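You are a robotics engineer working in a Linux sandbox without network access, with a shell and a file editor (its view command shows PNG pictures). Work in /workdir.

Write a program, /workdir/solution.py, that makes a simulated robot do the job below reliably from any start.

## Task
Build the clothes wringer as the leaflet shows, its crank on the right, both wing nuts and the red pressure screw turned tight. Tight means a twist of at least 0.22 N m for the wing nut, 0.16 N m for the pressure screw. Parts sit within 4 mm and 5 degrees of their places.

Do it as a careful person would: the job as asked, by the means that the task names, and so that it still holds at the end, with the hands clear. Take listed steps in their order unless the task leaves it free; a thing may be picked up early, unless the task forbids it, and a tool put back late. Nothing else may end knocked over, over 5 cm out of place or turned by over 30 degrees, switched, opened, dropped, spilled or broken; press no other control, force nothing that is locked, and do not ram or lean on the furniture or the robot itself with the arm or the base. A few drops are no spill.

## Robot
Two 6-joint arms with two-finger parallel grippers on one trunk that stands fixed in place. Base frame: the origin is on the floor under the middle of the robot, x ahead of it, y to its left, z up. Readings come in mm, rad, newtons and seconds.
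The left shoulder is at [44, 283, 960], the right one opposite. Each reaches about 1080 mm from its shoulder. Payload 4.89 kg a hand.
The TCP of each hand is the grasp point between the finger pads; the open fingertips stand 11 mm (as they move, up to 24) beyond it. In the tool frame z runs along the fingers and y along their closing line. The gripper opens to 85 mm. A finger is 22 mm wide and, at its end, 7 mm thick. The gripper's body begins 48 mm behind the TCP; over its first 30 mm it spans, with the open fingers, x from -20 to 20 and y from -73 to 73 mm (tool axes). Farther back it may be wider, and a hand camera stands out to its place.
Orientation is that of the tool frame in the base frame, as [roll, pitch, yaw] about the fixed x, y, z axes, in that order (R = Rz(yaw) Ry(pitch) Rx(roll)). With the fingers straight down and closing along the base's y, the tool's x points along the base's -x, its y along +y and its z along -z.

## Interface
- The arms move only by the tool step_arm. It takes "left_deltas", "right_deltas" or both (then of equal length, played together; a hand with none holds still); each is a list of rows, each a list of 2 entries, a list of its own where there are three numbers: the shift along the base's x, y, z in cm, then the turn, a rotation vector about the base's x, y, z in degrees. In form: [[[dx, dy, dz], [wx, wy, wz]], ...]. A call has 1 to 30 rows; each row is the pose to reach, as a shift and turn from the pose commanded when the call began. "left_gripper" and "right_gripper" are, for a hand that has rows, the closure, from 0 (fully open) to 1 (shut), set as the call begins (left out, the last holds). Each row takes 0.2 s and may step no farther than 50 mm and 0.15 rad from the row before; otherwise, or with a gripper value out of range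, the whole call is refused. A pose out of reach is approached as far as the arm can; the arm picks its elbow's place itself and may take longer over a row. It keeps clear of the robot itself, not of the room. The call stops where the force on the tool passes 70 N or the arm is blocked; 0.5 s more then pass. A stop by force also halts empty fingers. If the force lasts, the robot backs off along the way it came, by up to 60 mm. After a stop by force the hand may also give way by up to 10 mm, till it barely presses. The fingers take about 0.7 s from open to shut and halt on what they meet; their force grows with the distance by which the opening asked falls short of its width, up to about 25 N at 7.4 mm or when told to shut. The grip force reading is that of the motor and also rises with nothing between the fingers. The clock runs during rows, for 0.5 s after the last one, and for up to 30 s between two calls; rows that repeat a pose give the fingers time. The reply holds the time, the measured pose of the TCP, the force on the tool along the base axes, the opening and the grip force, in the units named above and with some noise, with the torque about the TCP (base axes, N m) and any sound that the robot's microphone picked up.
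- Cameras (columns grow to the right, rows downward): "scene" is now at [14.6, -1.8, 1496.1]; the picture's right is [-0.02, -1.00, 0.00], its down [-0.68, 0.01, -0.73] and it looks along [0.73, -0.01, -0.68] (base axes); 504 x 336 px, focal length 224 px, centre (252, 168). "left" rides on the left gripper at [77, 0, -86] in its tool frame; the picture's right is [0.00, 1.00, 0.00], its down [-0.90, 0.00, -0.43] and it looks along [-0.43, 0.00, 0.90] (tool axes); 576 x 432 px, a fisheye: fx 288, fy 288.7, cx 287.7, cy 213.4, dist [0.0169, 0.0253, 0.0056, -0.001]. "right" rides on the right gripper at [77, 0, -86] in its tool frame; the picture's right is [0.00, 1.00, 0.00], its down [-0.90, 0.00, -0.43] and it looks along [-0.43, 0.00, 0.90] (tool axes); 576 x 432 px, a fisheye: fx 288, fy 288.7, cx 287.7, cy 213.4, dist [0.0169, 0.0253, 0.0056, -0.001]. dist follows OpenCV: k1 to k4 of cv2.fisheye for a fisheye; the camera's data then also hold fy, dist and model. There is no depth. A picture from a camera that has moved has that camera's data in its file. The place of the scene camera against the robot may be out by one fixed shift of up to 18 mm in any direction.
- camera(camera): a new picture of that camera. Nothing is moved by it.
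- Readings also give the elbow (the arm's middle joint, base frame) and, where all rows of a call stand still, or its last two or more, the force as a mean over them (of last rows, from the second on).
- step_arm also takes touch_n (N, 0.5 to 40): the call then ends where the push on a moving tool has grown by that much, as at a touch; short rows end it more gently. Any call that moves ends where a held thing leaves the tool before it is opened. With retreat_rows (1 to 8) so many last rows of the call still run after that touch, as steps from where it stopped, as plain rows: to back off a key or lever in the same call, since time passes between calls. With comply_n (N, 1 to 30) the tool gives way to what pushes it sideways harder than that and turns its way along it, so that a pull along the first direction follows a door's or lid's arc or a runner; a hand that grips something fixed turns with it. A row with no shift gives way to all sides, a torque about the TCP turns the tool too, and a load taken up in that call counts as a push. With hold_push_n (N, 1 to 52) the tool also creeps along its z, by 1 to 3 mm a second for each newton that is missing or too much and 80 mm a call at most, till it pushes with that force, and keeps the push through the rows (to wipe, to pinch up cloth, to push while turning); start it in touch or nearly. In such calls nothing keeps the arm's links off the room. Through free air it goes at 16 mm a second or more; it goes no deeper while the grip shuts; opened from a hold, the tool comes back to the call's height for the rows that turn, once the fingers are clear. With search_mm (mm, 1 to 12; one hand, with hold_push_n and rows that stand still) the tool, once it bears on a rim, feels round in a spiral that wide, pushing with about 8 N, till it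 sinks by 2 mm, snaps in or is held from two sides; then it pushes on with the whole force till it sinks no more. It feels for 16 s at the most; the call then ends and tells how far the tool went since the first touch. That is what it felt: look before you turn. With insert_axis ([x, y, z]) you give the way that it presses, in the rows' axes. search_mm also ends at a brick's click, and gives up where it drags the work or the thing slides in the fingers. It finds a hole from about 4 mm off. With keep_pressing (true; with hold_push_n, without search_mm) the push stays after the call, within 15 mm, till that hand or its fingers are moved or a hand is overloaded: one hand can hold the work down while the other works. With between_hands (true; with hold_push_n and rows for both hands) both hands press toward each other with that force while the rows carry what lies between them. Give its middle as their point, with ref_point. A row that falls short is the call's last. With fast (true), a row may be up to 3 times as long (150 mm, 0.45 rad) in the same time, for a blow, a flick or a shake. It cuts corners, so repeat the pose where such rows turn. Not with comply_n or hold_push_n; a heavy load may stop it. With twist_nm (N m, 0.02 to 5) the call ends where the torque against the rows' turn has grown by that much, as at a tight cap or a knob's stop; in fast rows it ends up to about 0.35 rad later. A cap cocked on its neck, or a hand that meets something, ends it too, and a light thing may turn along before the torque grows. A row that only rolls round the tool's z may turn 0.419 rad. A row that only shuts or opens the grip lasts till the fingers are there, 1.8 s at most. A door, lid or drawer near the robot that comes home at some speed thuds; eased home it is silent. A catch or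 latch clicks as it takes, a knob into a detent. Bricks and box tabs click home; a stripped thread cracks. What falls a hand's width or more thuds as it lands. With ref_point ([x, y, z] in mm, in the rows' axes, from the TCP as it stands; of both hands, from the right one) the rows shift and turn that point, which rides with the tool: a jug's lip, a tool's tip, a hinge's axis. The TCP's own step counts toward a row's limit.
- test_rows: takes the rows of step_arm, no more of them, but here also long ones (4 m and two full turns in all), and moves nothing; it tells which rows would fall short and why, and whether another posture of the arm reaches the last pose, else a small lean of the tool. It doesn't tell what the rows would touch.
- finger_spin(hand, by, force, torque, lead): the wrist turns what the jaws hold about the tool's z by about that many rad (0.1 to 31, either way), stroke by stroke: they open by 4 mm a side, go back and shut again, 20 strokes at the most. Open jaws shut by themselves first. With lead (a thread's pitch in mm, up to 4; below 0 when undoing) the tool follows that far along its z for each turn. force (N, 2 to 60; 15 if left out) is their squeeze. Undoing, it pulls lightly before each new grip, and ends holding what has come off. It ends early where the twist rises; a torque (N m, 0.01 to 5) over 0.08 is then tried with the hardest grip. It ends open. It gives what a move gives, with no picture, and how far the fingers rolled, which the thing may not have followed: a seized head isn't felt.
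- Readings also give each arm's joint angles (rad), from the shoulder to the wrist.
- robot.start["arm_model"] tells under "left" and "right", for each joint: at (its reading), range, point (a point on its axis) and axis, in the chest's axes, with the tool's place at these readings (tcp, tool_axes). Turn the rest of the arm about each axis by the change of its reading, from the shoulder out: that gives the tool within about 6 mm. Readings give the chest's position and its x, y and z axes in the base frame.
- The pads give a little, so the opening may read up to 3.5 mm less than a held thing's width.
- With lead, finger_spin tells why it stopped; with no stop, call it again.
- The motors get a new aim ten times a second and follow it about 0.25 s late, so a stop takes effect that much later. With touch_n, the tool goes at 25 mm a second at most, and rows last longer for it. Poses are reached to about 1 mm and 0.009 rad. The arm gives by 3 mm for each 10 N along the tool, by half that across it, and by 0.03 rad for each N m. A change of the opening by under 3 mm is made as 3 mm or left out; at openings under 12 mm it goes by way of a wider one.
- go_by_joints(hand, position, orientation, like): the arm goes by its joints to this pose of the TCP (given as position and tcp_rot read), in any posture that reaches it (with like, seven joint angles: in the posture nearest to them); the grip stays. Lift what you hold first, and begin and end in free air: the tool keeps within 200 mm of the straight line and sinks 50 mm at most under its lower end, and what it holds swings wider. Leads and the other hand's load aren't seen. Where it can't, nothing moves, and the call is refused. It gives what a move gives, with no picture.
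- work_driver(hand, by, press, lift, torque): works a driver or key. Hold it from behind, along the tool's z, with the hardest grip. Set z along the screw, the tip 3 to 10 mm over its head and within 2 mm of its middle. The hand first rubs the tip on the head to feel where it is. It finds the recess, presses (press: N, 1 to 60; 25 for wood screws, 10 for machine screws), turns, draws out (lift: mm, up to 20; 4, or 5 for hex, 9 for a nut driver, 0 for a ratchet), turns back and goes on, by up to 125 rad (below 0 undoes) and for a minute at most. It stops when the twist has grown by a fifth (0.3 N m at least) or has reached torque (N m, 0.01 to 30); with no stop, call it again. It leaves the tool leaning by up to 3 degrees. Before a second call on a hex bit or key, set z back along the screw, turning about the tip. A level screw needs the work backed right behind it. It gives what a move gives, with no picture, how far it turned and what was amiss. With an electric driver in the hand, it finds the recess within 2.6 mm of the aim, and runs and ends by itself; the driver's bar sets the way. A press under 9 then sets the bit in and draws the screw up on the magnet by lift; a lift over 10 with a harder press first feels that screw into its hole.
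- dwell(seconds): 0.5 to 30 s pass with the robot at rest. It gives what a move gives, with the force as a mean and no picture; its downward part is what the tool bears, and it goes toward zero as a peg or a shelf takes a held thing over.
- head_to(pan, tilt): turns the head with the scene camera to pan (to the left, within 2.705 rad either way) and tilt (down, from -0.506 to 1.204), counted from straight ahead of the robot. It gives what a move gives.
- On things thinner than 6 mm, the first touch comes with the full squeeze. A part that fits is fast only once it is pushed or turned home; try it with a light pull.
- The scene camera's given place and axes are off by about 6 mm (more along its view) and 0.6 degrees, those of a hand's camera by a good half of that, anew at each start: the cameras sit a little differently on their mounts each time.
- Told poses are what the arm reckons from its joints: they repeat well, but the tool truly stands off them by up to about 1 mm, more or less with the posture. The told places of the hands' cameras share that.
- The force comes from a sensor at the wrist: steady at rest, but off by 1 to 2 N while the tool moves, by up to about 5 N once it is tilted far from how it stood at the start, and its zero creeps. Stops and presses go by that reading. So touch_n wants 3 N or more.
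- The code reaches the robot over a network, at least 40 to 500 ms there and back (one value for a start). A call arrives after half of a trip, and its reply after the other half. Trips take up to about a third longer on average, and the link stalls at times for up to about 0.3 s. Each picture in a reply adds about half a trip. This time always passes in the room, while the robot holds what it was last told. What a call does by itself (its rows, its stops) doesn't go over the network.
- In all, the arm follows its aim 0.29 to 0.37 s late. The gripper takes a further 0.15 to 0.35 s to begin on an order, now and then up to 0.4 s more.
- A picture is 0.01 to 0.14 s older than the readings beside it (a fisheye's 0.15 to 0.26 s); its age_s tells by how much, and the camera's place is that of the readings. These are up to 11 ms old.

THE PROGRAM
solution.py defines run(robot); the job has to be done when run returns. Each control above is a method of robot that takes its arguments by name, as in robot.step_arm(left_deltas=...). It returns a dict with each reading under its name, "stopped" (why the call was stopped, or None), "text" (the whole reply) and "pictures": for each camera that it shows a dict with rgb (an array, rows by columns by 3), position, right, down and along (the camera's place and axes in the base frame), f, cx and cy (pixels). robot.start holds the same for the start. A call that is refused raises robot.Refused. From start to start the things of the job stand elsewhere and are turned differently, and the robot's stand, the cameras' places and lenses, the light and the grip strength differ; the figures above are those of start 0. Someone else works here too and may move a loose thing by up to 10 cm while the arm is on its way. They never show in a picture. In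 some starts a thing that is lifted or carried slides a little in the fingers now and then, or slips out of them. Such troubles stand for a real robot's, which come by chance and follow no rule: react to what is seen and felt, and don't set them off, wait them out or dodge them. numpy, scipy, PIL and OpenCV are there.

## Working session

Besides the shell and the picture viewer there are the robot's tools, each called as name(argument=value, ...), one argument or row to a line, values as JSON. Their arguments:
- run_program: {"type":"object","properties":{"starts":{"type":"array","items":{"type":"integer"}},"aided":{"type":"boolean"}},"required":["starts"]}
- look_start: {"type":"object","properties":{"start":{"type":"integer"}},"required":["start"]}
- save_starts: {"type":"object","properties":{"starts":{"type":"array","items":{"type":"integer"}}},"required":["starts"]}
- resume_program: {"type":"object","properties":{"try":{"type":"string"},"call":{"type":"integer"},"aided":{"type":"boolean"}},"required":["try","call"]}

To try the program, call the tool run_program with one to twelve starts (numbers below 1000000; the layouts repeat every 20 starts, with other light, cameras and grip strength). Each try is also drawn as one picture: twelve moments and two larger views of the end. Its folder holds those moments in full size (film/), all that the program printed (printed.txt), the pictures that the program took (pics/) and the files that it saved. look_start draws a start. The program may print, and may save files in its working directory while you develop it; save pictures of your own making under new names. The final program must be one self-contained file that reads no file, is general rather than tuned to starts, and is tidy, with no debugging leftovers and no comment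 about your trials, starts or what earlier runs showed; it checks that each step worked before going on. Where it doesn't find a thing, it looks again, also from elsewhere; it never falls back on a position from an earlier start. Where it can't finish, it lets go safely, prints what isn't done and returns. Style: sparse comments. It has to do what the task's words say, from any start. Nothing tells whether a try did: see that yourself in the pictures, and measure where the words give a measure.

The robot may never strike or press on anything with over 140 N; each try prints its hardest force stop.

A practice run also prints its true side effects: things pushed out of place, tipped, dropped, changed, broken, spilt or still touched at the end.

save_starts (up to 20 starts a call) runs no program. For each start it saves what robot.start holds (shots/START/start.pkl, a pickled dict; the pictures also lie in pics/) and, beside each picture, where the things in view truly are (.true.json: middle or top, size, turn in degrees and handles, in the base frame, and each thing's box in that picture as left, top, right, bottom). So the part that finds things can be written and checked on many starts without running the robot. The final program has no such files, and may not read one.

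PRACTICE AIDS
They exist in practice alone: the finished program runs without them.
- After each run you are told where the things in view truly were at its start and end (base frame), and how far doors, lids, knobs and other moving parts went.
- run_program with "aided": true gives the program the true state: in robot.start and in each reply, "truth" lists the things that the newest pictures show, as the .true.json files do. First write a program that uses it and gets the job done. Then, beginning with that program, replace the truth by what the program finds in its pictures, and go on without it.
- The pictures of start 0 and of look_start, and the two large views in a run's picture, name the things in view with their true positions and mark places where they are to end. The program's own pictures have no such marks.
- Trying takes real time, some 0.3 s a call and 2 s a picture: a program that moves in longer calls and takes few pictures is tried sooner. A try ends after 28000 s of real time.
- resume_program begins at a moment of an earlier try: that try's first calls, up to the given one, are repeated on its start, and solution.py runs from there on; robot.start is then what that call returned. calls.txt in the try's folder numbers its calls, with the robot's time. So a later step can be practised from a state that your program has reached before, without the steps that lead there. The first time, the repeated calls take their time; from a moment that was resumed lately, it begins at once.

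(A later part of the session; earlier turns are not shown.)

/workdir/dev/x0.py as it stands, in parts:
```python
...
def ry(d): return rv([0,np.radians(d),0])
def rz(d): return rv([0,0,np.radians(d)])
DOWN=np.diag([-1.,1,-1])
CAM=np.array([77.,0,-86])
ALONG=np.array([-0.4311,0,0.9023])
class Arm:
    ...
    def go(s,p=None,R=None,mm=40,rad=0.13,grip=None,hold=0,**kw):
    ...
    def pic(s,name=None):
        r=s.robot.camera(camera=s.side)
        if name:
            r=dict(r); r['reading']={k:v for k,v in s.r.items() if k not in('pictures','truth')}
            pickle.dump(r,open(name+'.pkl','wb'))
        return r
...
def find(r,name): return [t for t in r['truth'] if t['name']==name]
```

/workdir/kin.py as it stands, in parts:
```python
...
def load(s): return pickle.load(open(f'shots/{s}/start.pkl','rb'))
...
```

run_program(
  starts=[9],
  aided=true,
)

```text
start 9: the program ran to its end; ended at 23 s after 26 calls; force stops 0; side effects: none; picture: runs/004_start9/film.png
truly, at the start (base frame, mm): wringer frame middle [789.0, 12.0, 855.0], turned -90.0 degrees; drip pan middle [785.0, 361.0, 756.0], turned 5.0 degrees; wooden bearing middle [659.0, -41.0, 760.0], turned -142.0 degrees; brass bearing middle [616.0, 83.0, 763.0], turned 32.0 degrees; wooden bearing middle [596.0, 132.0, 760.0], turned -30.0 degrees; brass bearing middle [542.0, -113.0, 754.0], turned -78.0 degrees; crank roller middle [733.0, -219.0, 771.0], turned 0.0 degrees; plain roller middle [704.0, 286.0, 771.0], turned 0.0 degrees; leaf spring middle [699.0, -263.0, 761.0], turned 0.0 degrees; top bar middle [703.0, 223.0, 766.0], turned -177.0 degrees; feed board middle [643.0, -325.0, 766.0], turned 4.0 degrees; wing nut middle [571.0, 39.0, 755.0],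 turned -101.0 degrees; wing nut middle [577.0, -59.0, 755.0], turned -11.0 degrees; pressure screw middle [609.0, -98.0, 780.0], turned 0.0 degrees; red mailer left inner wall middle [690.0, -458.0, 741.0], turned to 0.0 degrees (shut 90.0, open 0.0); wringer parts board middle [729.0, 12.0, 764.0], turned -90.0 degrees
truly, at the end (base frame, mm): wringer frame middle [789.0, 12.0, 855.0], turned -90.0 degrees; drip pan middle [785.0, 361.0, 756.0], turned 5.0 degrees; wooden bearing middle [659.0, -41.0, 760.0], turned -142.0 degrees; brass bearing middle [616.0, 83.0, 763.0], turned 32.0 degrees; wooden bearing middle [596.0, 132.0, 760.0], turned -30.0 degrees; brass bearing middle [542.0, -113.0, 754.0], turned -78.0 degrees; crank roller middle [733.0, -219.0, 771.0], turned 0.0 degrees; plain roller middle [704.0, 286.0, 771.0], turned 0.0 degrees; leaf spring middle [699.0, -263.0, 761.0], turned 0.0 degrees; top bar middle [703.0, 223.0, 766.0], turned -177.0 degrees; feed board middle [643.0, -325.0, 766.0], turned 4.0 degrees; wing nut middle [571.0, 39.0, 755.0], turned -101.0 degrees; wing nut middle [577.0, -59.0, 755.0], turned -11.0 degrees; pressure screw middle [609.0, -98.0, 780.0], turned 0.0 degrees; leaflet middle [1047.0, 116.0, 873.0], turned -95.0 degrees; leaflet middle [1271.0, 140.0, 873.0], turned 90.0 degrees
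truly, parts that move: red mailer left inner wall turns from 90 (shut) to 0 (open) degrees: 0 at the start, 0 to 0 on the way, 0 at the end; red mailer left front ear turns from 90 (shut) to 0 (open) degrees: -0 at the start, -0 to -0 on the way, -0 at the end
SHORT [1031.49711864  -29.          994.79163346] [1034.7   42.2  994.6] ['left hand out of reach, approached as far as the arm can: row 1 (row 1: joint 3 at its end (1 is at the shoulder); short by 18.0 mm and 0.0 rad)', "left joints allow a turn about the tool's z of: [3.142, -2.793]"]
SHORT [1026.32242251  -29.          929.09437699] [1033.2   40.7  991.8] ['left hand out of reach, approached as far as the arm can: row 1 (row 1: joint 3 at its end (1 is at the shoulder); short by 28.0 mm and 0.087 rad)', "left joints allow a turn about the tool's z of: [3.142, -2.793]"]
SHORT [1031.92242251   51.          929.09437699] [1031.2   42.8  981.3] ['left hand out of reach, approached as far as the arm can: row 1 (row 1: joint 3 at its end (1 is at the shoulder); short by 21.0 mm and 0.087 rad)', "left joints allow a turn about the tool's z of: [3.142, -2.793]"]
SHORT [1012.51072258  151.          892.40771909] [1012.4  173.2  891.6] ['left hand out of reach, approached as far as the arm can: row 3 (row 3: joint 3 at its end (1 is at the shoulder); short by 23.0 mm and 0.0 rad)', "left joints allow a turn about the tool's z of: [3.142, -2.793]"]
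SHORT [1005.51072258   51.          892.40771909] [1010.5  163.9  891.8] ['left hand out of reach, approached as far as the arm can: row 1 (row 1: joint 3 at its end (1 is at the shoulder); short by 21.0 mm and 0.0 rad)', "left joints allow a turn about the tool's z of: [3.142, -2.793]"]
SHORT [999.91072258 -29.         892.40771909] [1008.5  154.2  892. ] ['left hand out of reach, approached as far as the arm can: row 1 (row 1: joint 3 at its end (1 is at the shoulder); short by 29.0 mm and 0.0 rad)', "left joints allow a turn about the tool's z of: [3.142, -2.793]"]
[1008.5  154.2  892. ] [1008.5  154.2  892. ]
```

```bash
cd /workdir; ls runs/004_start9; cat > tool.py <<'E'
import numpy as np,cv2,pickle,glob
def ld(f):
    r=pickle.load(open(f,'rb')); return list(r['pictures'].values())[0]
def proj(c,P):
    P=np.asarray(P,float)-c['position']; x=P@c['right']; y=P@c['down']; z=P@c['along']
    if 'dist' not in c: return np.stack([c['cx']+c['f']*x/z,c['cy']+c['f']*y/z],-1)
    r=np.hypot(x,y)+1e-12; t=np.arctan2(r,z); k=c['dist']; t2=t*t
    d=t*(1+t2*(k[0]+t2*(k[1]+t2*(k[2]+t2*k[3]))))/r
    return np.stack([c['cx']+c['f']*x*d,c['cy']+c['fy']*y*d],-1)
def ray(c,uv):
    uv=np.asarray(uv,float); x=(uv[...,0]-c['cx'])/c['f']; y=(uv[...,1]-c['cy'])/c.get('fy',c['f'])
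    if 'dist' in c:
        d=np.hypot(x,y)+1e-12; t=d.copy(); k=c['dist']
        for _ in range(8):
            t2=t*t; t=d/(1+t2*(k[0]+t2*(k[1]+t2*(k[2]+t2*k[3]))))
        x,y,z=x*np.sin(t)/d,y*np.sin(t)/d,np.cos(t)
    else: z=np.ones_like(x)
    v=x[...,None]*c['right']+y[...,None]*c['down']+z[...,None]*c['along']
    return v/np.linalg.norm(v,axis=-1,keepdims=True)
def plane(c,o,u,v,ru,rv_,res):
    a=np.arange(ru[0],ru[1],res*np.sign(ru[1]-ru[0])); b=np.arange(rv_[0],rv_[1],res*np.sign(rv_[1]-rv_[0]))
    P=np.array(o,float)+a[None,:,None]*np.array(u,float)+b[:,None,None]*np.array(v,float)
    m=proj(c,P).astype(np.float32)
    return cv2.remap(c['rgb'][...,::-1].copy(),m[...,0],m[...,1],cv2.INTER_CUBIC)
def grid(ims,n):
    h=max(i.shape[0] for i in ims); w=max(i.shape[1] for i in ims)
    ims=[cv2.copyMakeBorder(i,0,h-i.shape[0]+2,0,w-i.shape[1]+2,cv2.BORDER_CONSTANT) for i in ims]
    while len(ims)%n: ims.append(ims[0]*0)
    return np.vstack([np.hstack(ims[i:i+n]) for i in range(0,len(ims),n)])
E
python3 -c "
from tool import *
o=[1047,116,873]; u=[-0.087,-0.996,0]; v=[-0.33,0.03,-0.94]
f=lambda k,ru,rv_: plane(ld(f'runs/004_start9/leaf{k}.pkl'),o,u,v,ru,rv_,0.2)
cv2.imwrite('tmp/a.png',grid([f(1,(-130,50),(-110,10)),f(2,(30,210),(-110,10)),f(7,(-215,-35),(-30,140)),f(11,(-80,100),(-30,140))],2))
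"
```

```text
calls.txt
film
film.png
leaf0.pkl
leaf1.pkl
leaf10.pkl
leaf11.pkl
leaf2.pkl
leaf3.pkl
leaf4.pkl
leaf5.pkl
leaf6.pkl
leaf7.pkl
leaf8.pkl
leaf9.pkl
pics
printed.txt
solution.py
```

View /workdir/tmp/a.png

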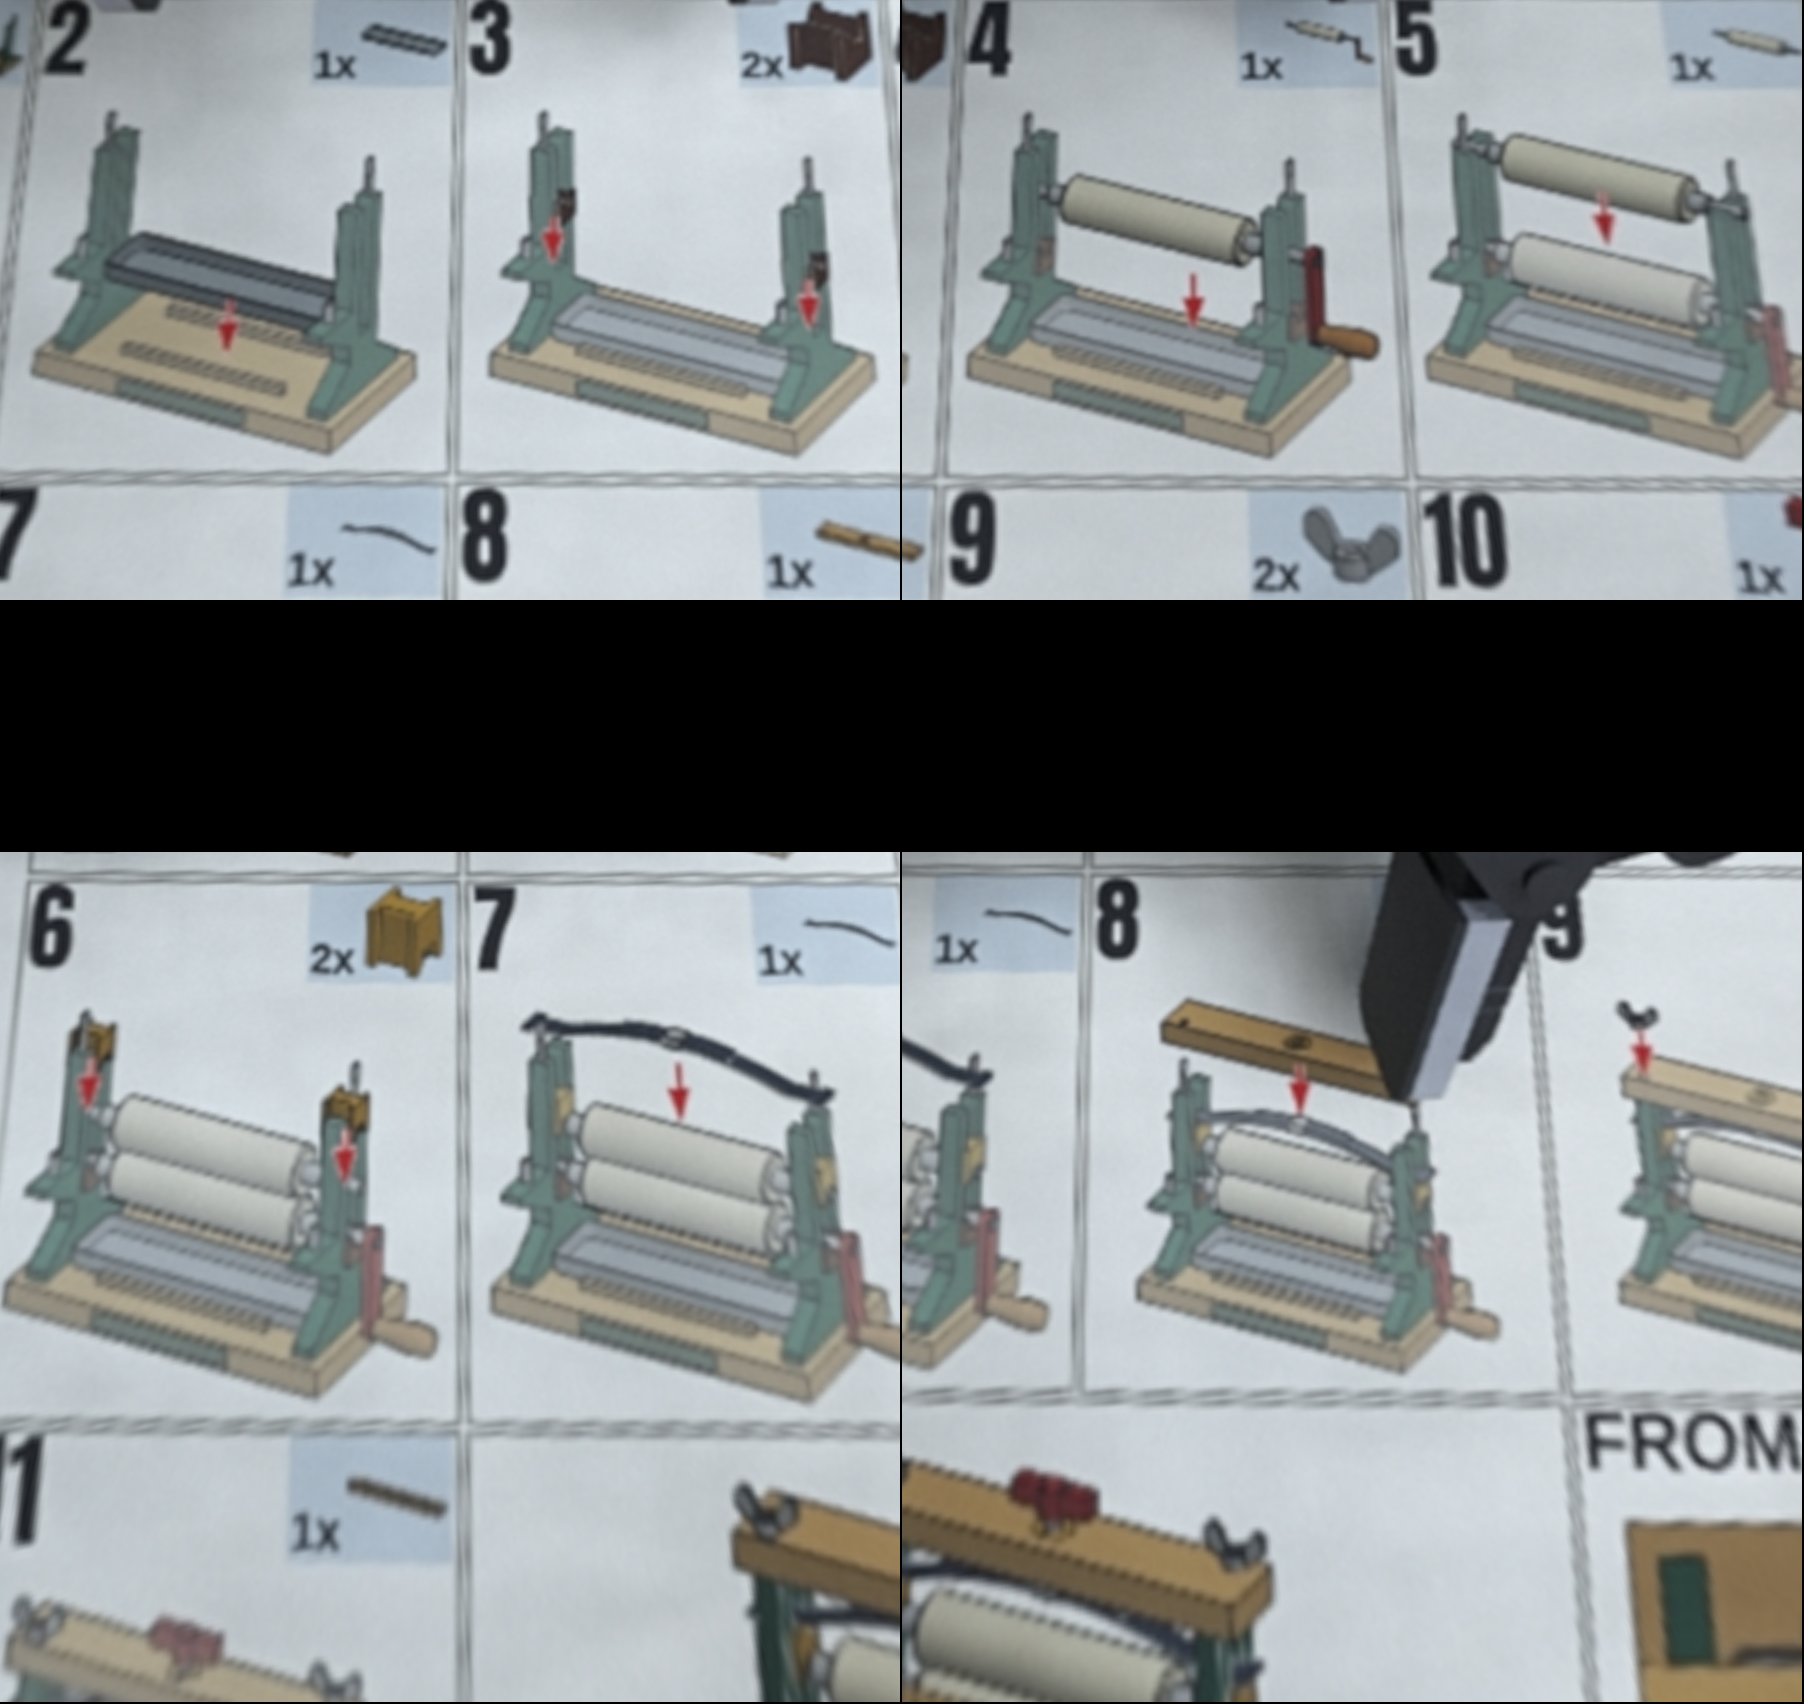

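```bash
cd /workdir; python3 -c "
from tool import *
o=[1047,116,873]; u=[-0.087,-0.996,0]; v=[-0.33,0.03,-0.94]
f=lambda k,ru,rv_: plane(ld(f'runs/004_start9/leaf{k}.pkl'),o,u,v,ru,rv_,0.25)
cv2.imwrite('tmp/a.png',grid([f(8,(-215,20),(70,210)),f(11,(0,220),(60,200))],2))
"
```

```text
(no output)
```

View /workdir/tmp/a.png

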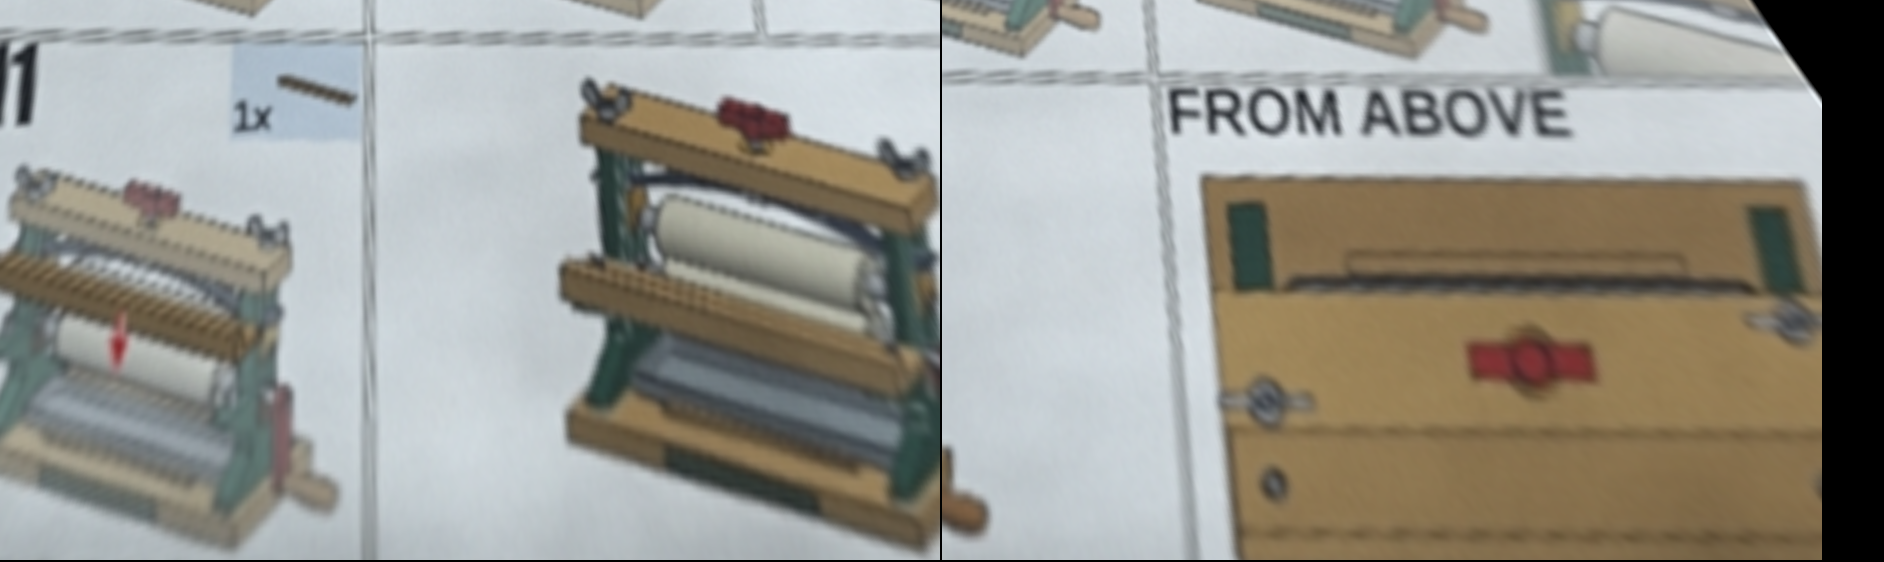

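```bash
cd /workdir; cat > dev/e1.py <<'E'
def run(robot):
    L=Arm(robot,'left'); Q=Arm(robot,'right')
    F=np.array([789,12,749.])
    def look(A,at,dist,R,name,via=1080):
        d=R@ry(5)@ALONG
        p=np.array(at)-dist*d-R@CAM
        A.go([A.p[0]-0*20,A.p[1],max(A.p[2],via)]) if via else None
        A.go([p[0],p[1],max(p[2],via or 0)],R); A.go(p,hold=2); A.pic(name)
    L.go([650,300,1080]); Q.go([600,-400,1080])
    look(L,F+[0,60,100],260,DOWN,'f0')
    look(L,F+[0,115,190],150,DOWN,'f1',None)
    look(L,F+[0,115,190],150,ry(22)@DOWN,'f2',1040)
    L.go([640,127,1040],ry(-45)@DOWN)
    look(L,F+[0,115,170],190,ry(-55)@DOWN,'f3',None)
    look(L,F+[-20,115,80],230,ry(-45)@DOWN,'f4',None)
    look(L,F+[0,0,90],300,ry(-45)@DOWN,'f5',None)
    L.go([650,300,1040],DOWN)
    L.go([740,300,1040],rz(-90)@ry(-30)@DOWN)
    look(L,F+[0,115,170],200,rz(-90)@ry(-50)@DOWN,'f6',None)
    look(L,F+[0,115,80],240,rz(-90)@ry(-40)@DOWN,'f7',None)
    L.go([740,300,1040],rz(-90)@ry(-30)@DOWN); L.go([700,300,1040],DOWN)
    k=0
    for at,dist in (([785,361,756],200),([704,286,771],200),([703,223,766],200)):
        for R in (rz(-90)@ry(20)@DOWN,rz(-90)@ry(-25)@DOWN):
            look(L,at,dist+(40 if k%2 else 0),R,f'l{k}',None if k else 1000); k+=1
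    L.go([600,200,950],DOWN)
    for at in ([616,83,763],[596,132,760],[571,39,755]):
        for R in (ry(22)@DOWN,ry(-15)@DOWN,rz(-90)@ry(-5)@DOWN):
            look(L,at,160,R,f'l{k}',None); k+=1
    L.go([600,350,1050],DOWN)
    look(Q,F+[0,-115,190],150,ry(22)@DOWN,'g0',1060)
    Q.go([640,-103,1040],ry(-45)@DOWN)
    look(Q,F+[0,-115,170],190,ry(-55)@DOWN,'g1',None)
    Q.go([650,-300,1040],DOWN)
    Q.go([740,-300,1040],rz(90)@ry(-30)@DOWN)
    look(Q,F+[0,-115,170],200,rz(90)@ry(-50)@DOWN,'g2',None)
    look(Q,F+[0,-115,80],240,rz(90)@ry(-40)@DOWN,'g3',None)
    Q.go([740,-300,1040],rz(90)@ry(-30)@DOWN); k=0
    for at,dist in (([733,-219,771],220),([699,-263,761],200),([643,-325,766],200)):
        for R in (rz(90)@ry(20)@DOWN,rz(90)@ry(-25)@DOWN):
            look(Q,at,dist+(40 if k%2 else 0),R,f'r{k}',None if k else 1000); k+=1
    Q.go([600,-200,950],DOWN)
    for at in ([609,-98,790],[577,-59,755],[659,-41,760]):
        for R in (ry(22)@DOWN,ry(-15)@DOWN,rz(90)@ry(-5)@DOWN):
            look(Q,at,160 if at[2]>780 else 175,R,f'r{k}',None); k+=1
    Q.go([600,-200,1050],DOWN)
    Q.go([789,-103,1020],DOWN,grip=0.5); Q.go([789,-103,940],rz(0)@DOWN,mm=15); Q.pic('h0')
    r=Q.go(grip=1,hold=6); print(Q.w,Q.f,Q.mp)
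    for i in range(6):
        r=Q.go(Q.p+[-3,0,0],hold=2); print(Q.mp,Q.f,r['right_wrist_torque'])
    r=Q.pic('h1'); print(find(r,'wringer frame'))
    Q.go(grip=0.4,hold=5); Q.go(Q.p+[0,0,100])
E
cat dev/x0.py dev/e1.py > solution.py
```

```text
(no output)
```

run_program(
  starts=[9],
  aided=true,
)

```text
start 9: the program ran to its end; ended at 223 s after 159 calls; force stops 0; side effects: none; picture: runs/005_start9/film.png
truly, at the start (base frame, mm): wringer frame middle [789.0, 12.0, 855.0], turned -90.0 degrees; drip pan middle [785.0, 361.0, 756.0], turned 5.0 degrees; wooden bearing middle [659.0, -41.0, 760.0], turned -142.0 degrees; brass bearing middle [616.0, 83.0, 763.0], turned 32.0 degrees; wooden bearing middle [596.0, 132.0, 760.0], turned -30.0 degrees; brass bearing middle [542.0, -113.0, 754.0], turned -78.0 degrees; crank roller middle [733.0, -219.0, 771.0], turned 0.0 degrees; plain roller middle [704.0, 286.0, 771.0], turned 0.0 degrees; leaf spring middle [699.0, -263.0, 761.0], turned 0.0 degrees; top bar middle [703.0, 223.0, 766.0], turned -177.0 degrees; feed board middle [643.0, -325.0, 766.0], turned 4.0 degrees; wing nut middle [571.0, 39.0, 755.0], turned -101.0 degrees; wing nut middle [577.0, -59.0, 755.0], turned -11.0 degrees; pressure screw middle [609.0, -98.0, 780.0], turned 0.0 degrees; red mailer left inner wall middle [690.0, -458.0, 741.0], turned to 0.0 degrees (shut 90.0, open 0.0); wringer parts board middle [729.0, 12.0, 764.0], turned -90.0 degrees
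truly, at the end (base frame, mm): wringer frame middle [789.0, 10.0, 855.0], turned -91.0 degrees; drip pan middle [785.0, 361.0, 756.0], turned 5.0 degrees; wooden bearing middle [659.0, -41.0, 760.0], turned -142.0 degrees; brass bearing middle [616.0, 83.0, 763.0], turned 32.0 degrees; wooden bearing middle [596.0, 132.0, 760.0], turned -30.0 degrees; brass bearing middle [542.0, -113.0, 754.0], turned -78.0 degrees; crank roller middle [733.0, -220.0, 771.0], turned 0.0 degrees; plain roller middle [704.0, 286.0, 771.0], turned 0.0 degrees; leaf spring middle [698.0, -263.0, 761.0], turned 0.0 degrees; top bar middle [703.0, 223.0, 766.0], turned -177.0 degrees; feed board middle [643.0, -325.0, 766.0], turned 4.0 degrees; wing nut middle [571.0, 39.0, 755.0], turned -102.0 degrees; wing nut middle [577.0, -59.0, 755.0], turned -11.0 degrees; pressure screw middle [609.0, -98.0, 780.0], turned 0.0 degrees; wringer parts board middle [729.0, 12.0, 764.0], turned -90.0 degrees; leaflet middle [1036.0, 113.0, 873.0], turned -95.0 degrees
truly, parts that move: red mailer left inner wall turns from 90 (shut) to 0 (open) degrees: 0 at the start, 0 to 0 on the way, 0 at the end; red mailer left wall top turns from 90 (shut) to 0 (open) degrees: 0 at the start, 0 to 0 on the way, 0 at the end; red mailer left outer wall turns from 90 (shut) to 0 (open) degrees: -0 at the start, -0 to -0 on the way, -0 at the end
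SHORT [ 832.00539707  127.         1040.        ] [ 821.2  127.2 1040.4] ['left hand out of reach, approached as far as the arm can: row 2 (row 2: the arm is stretched; short by 4.0 mm and 0.087 rad)', "left joints allow a turn about the tool's z of: [3.142, -2.793]"]
SHORT [ 832.00539707 -103.         1060.        ] [ 784.9 -162.5 1063.3] ['right hand out of reach, approached as far as the arm can: row 9 (row 9: joint 3 at its end (1 is at the shoulder); short by 39.0 mm and 0.035 rad)', "right joints allow a turn about the tool's z of: [2.793, -3.142]"]
SHORT [ 832.00539707 -103.          980.3680545 ] [ 788.8 -155.8 1053.7] ['right hand out of reach, approached as far as the arm can: row 1 (row 1: joint 3 at its end (1 is at the shoulder); short by 25.0 mm and 0.0 rad)', "right joints allow a turn about the tool's z of: [2.793, -3.142]"]
16.1 [ 1.8 12.1  0.4] [788.7 -98.5 940.2]
[ 787.6 -100.1  940.5] [ 6.4 10.5 -0.4] [0.03, -0.2, -0.25]
[ 785.5 -100.3  941.1] [ 8.1  7.7 -0.3] [0.29, -0.37, -0.28]
[ 783.4 -100.2  941.6] [ 9.3  8.  -0.4] [0.2, -0.41, -0.27]
[ 780.1 -100.1  942.4] [9.5 7.6 2.2] [0.24, -0.45, -0.27]
SHORT [ 774. -103.  940.] [ 777.3 -100.2  943.3] ["right joints allow a turn about the tool's z of: [2.793, -3.316]"]
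[ 777.3 -100.2  943.3] [10.2  8.   3.2] [0.18, -0.37, -0.31]
[ 774.3 -100.2  944.1] [9.7 7.8 3.7] [0.14, -0.43, -0.3]
[{'name': 'wringer frame', 'centre': [781.0, 10.0, 859.0], 'size': [256.0, 134.0, 212.0], 'yaw': -91.0, 'tilt': 4, 'foot_top_z': [748.0, 970.0]}]
SHORT [ 774.3 -100.2 1043.3] [ 770.7 -103.7 1040.5] ["right joints allow a turn about the tool's z of: [2.793, -3.316]"]
```

```bash
cd /workdir; cat >> tool.py <<'E'
def view(c,at,half,px=600,up=(0,0,1)):
    """virtual pinhole view at a point, +-half mm there"""
    at=np.array(at,float); d=at-c['position']; d/=np.linalg.norm(d)
    up=np.array(up,float)
    if abs(d@up)>0.97: up=np.array([1.,0,0])
    u=np.cross(d,up); u/=np.linalg.norm(u); v=np.cross(d,u)
    h=half if np.ndim(half) else (half,half)
    return plane(c,at,u,v,(-h[0],h[0]),(-h[1],h[1]),2*max(h)/px)
def gam(im,g=0.7): return (255*(im/255.)**g).astype(np.uint8)
E
python3 -c "
from tool import *
D='runs/005_start9/'
F=np.array([789,12,749.])
ims=[view(ld(D+n+'.pkl'),F+a,h,560) for n,a,h in (('f0',[0,60,100],130),('f2',[0,110,180],50),('f3',[0,110,150],80),('f5',[0,0,90],160),('f6',[0,110,150],80),('f7',[0,110,70],100))]
cv2.imwrite('tmp/a.png',gam(grid(ims,3)))
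"
```

```text
(no output)
```

View /workdir/tmp/a.png

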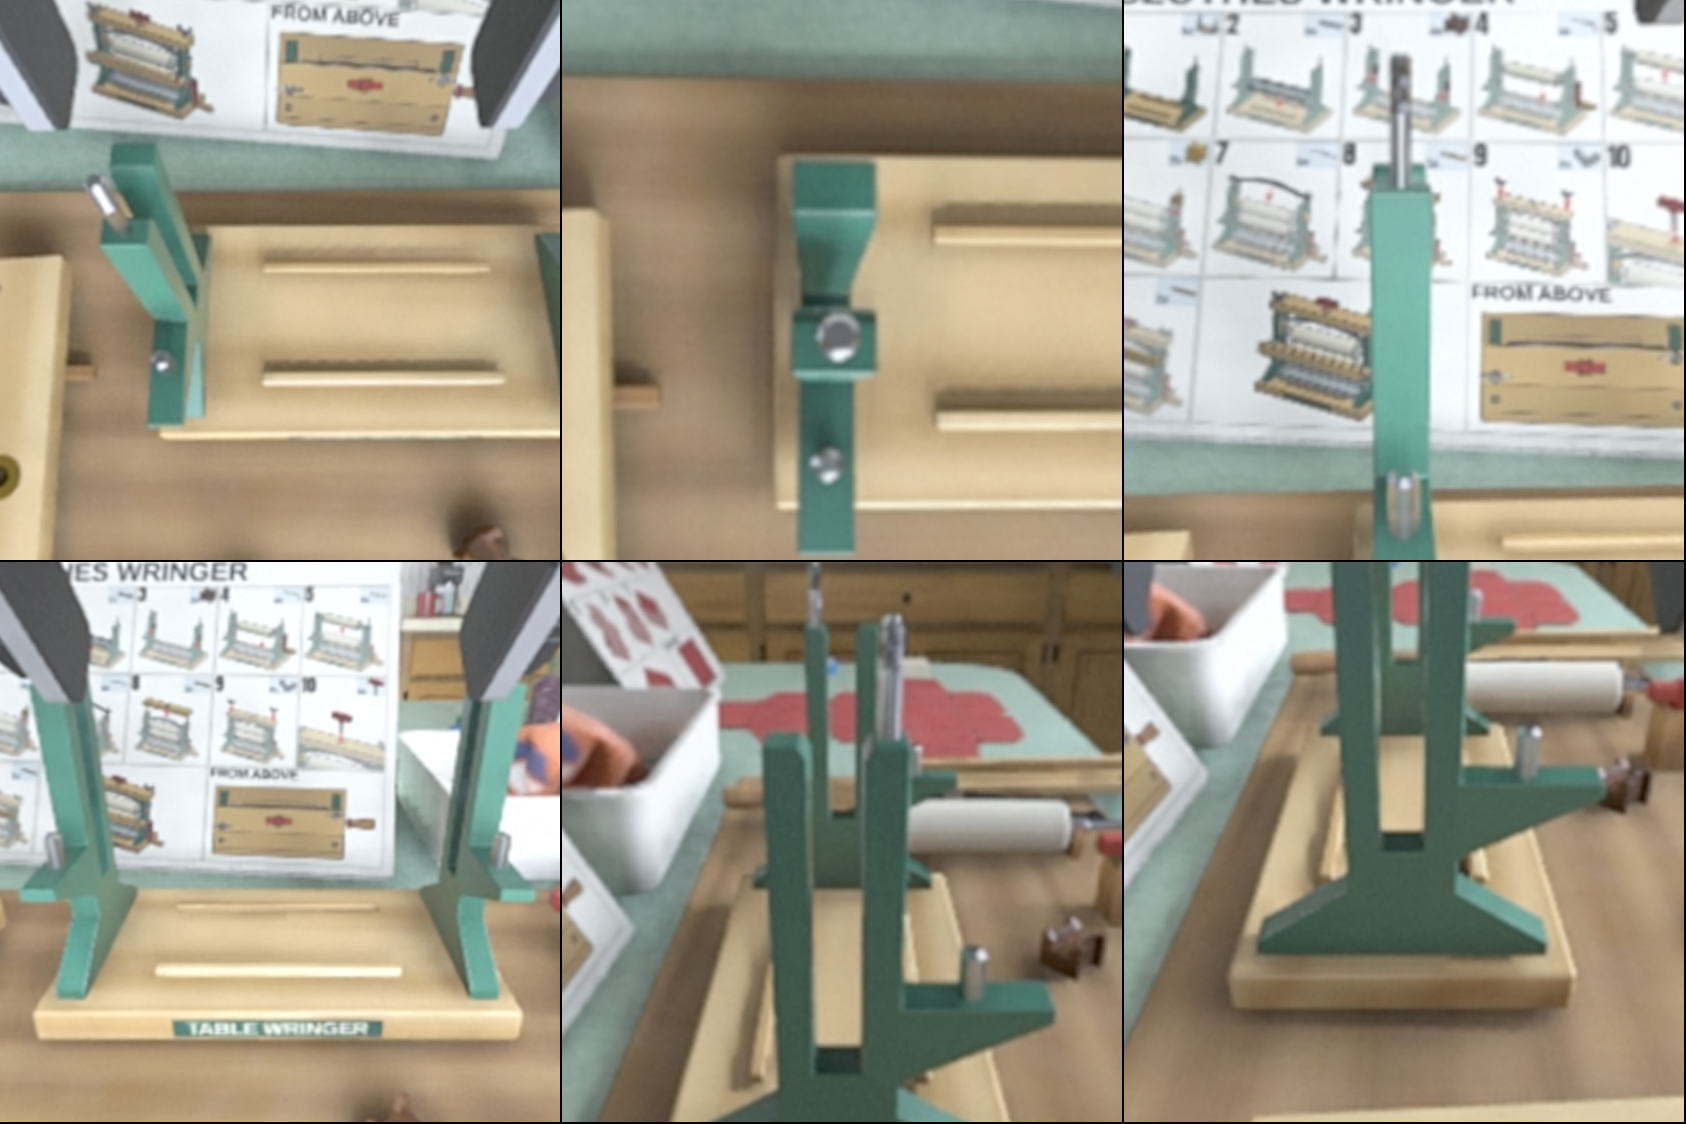

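```bash
cd /workdir; python3 -c "
from tool import *
D='runs/005_start9/'
ims=[]
for p,k,at,h in (('l',6,[616,83,763],28),('l',9,[596,132,760],28),('l',12,[571,39,755],28),('r',6,[609,-98,783],40),('r',9,[577,-59,755],28),('r',12,[659,-41,760],28)):
    ims+=[view(ld(D+p+str(k+i)+'.pkl'),at,h,290) for i in range(3)]
cv2.imwrite('tmp/a.png',gam(grid(ims,6)))
ims=[]
for p,k,at in (('l',0,[785,361,756]),('l',2,[704,286,771]),('l',4,[703,223,766]),('r',0,[733,-219,771]),('r',2,[699,-263,761]),('r',4,[643,-325,766])):
    ims+=[view(ld(D+p+str(k+i)+'.pkl'),at,(165,50 if (p,k)!=('r',0) else 75),900,up=(0,-1 if p=='l' else 1,0.3)) for i in range(2)]
cv2.imwrite('tmp/b.png',gam(np.vstack([grid(ims[i:i+2],2) for i in range(0,12,2)]),0.8))
"
```

```text
(no output)
```

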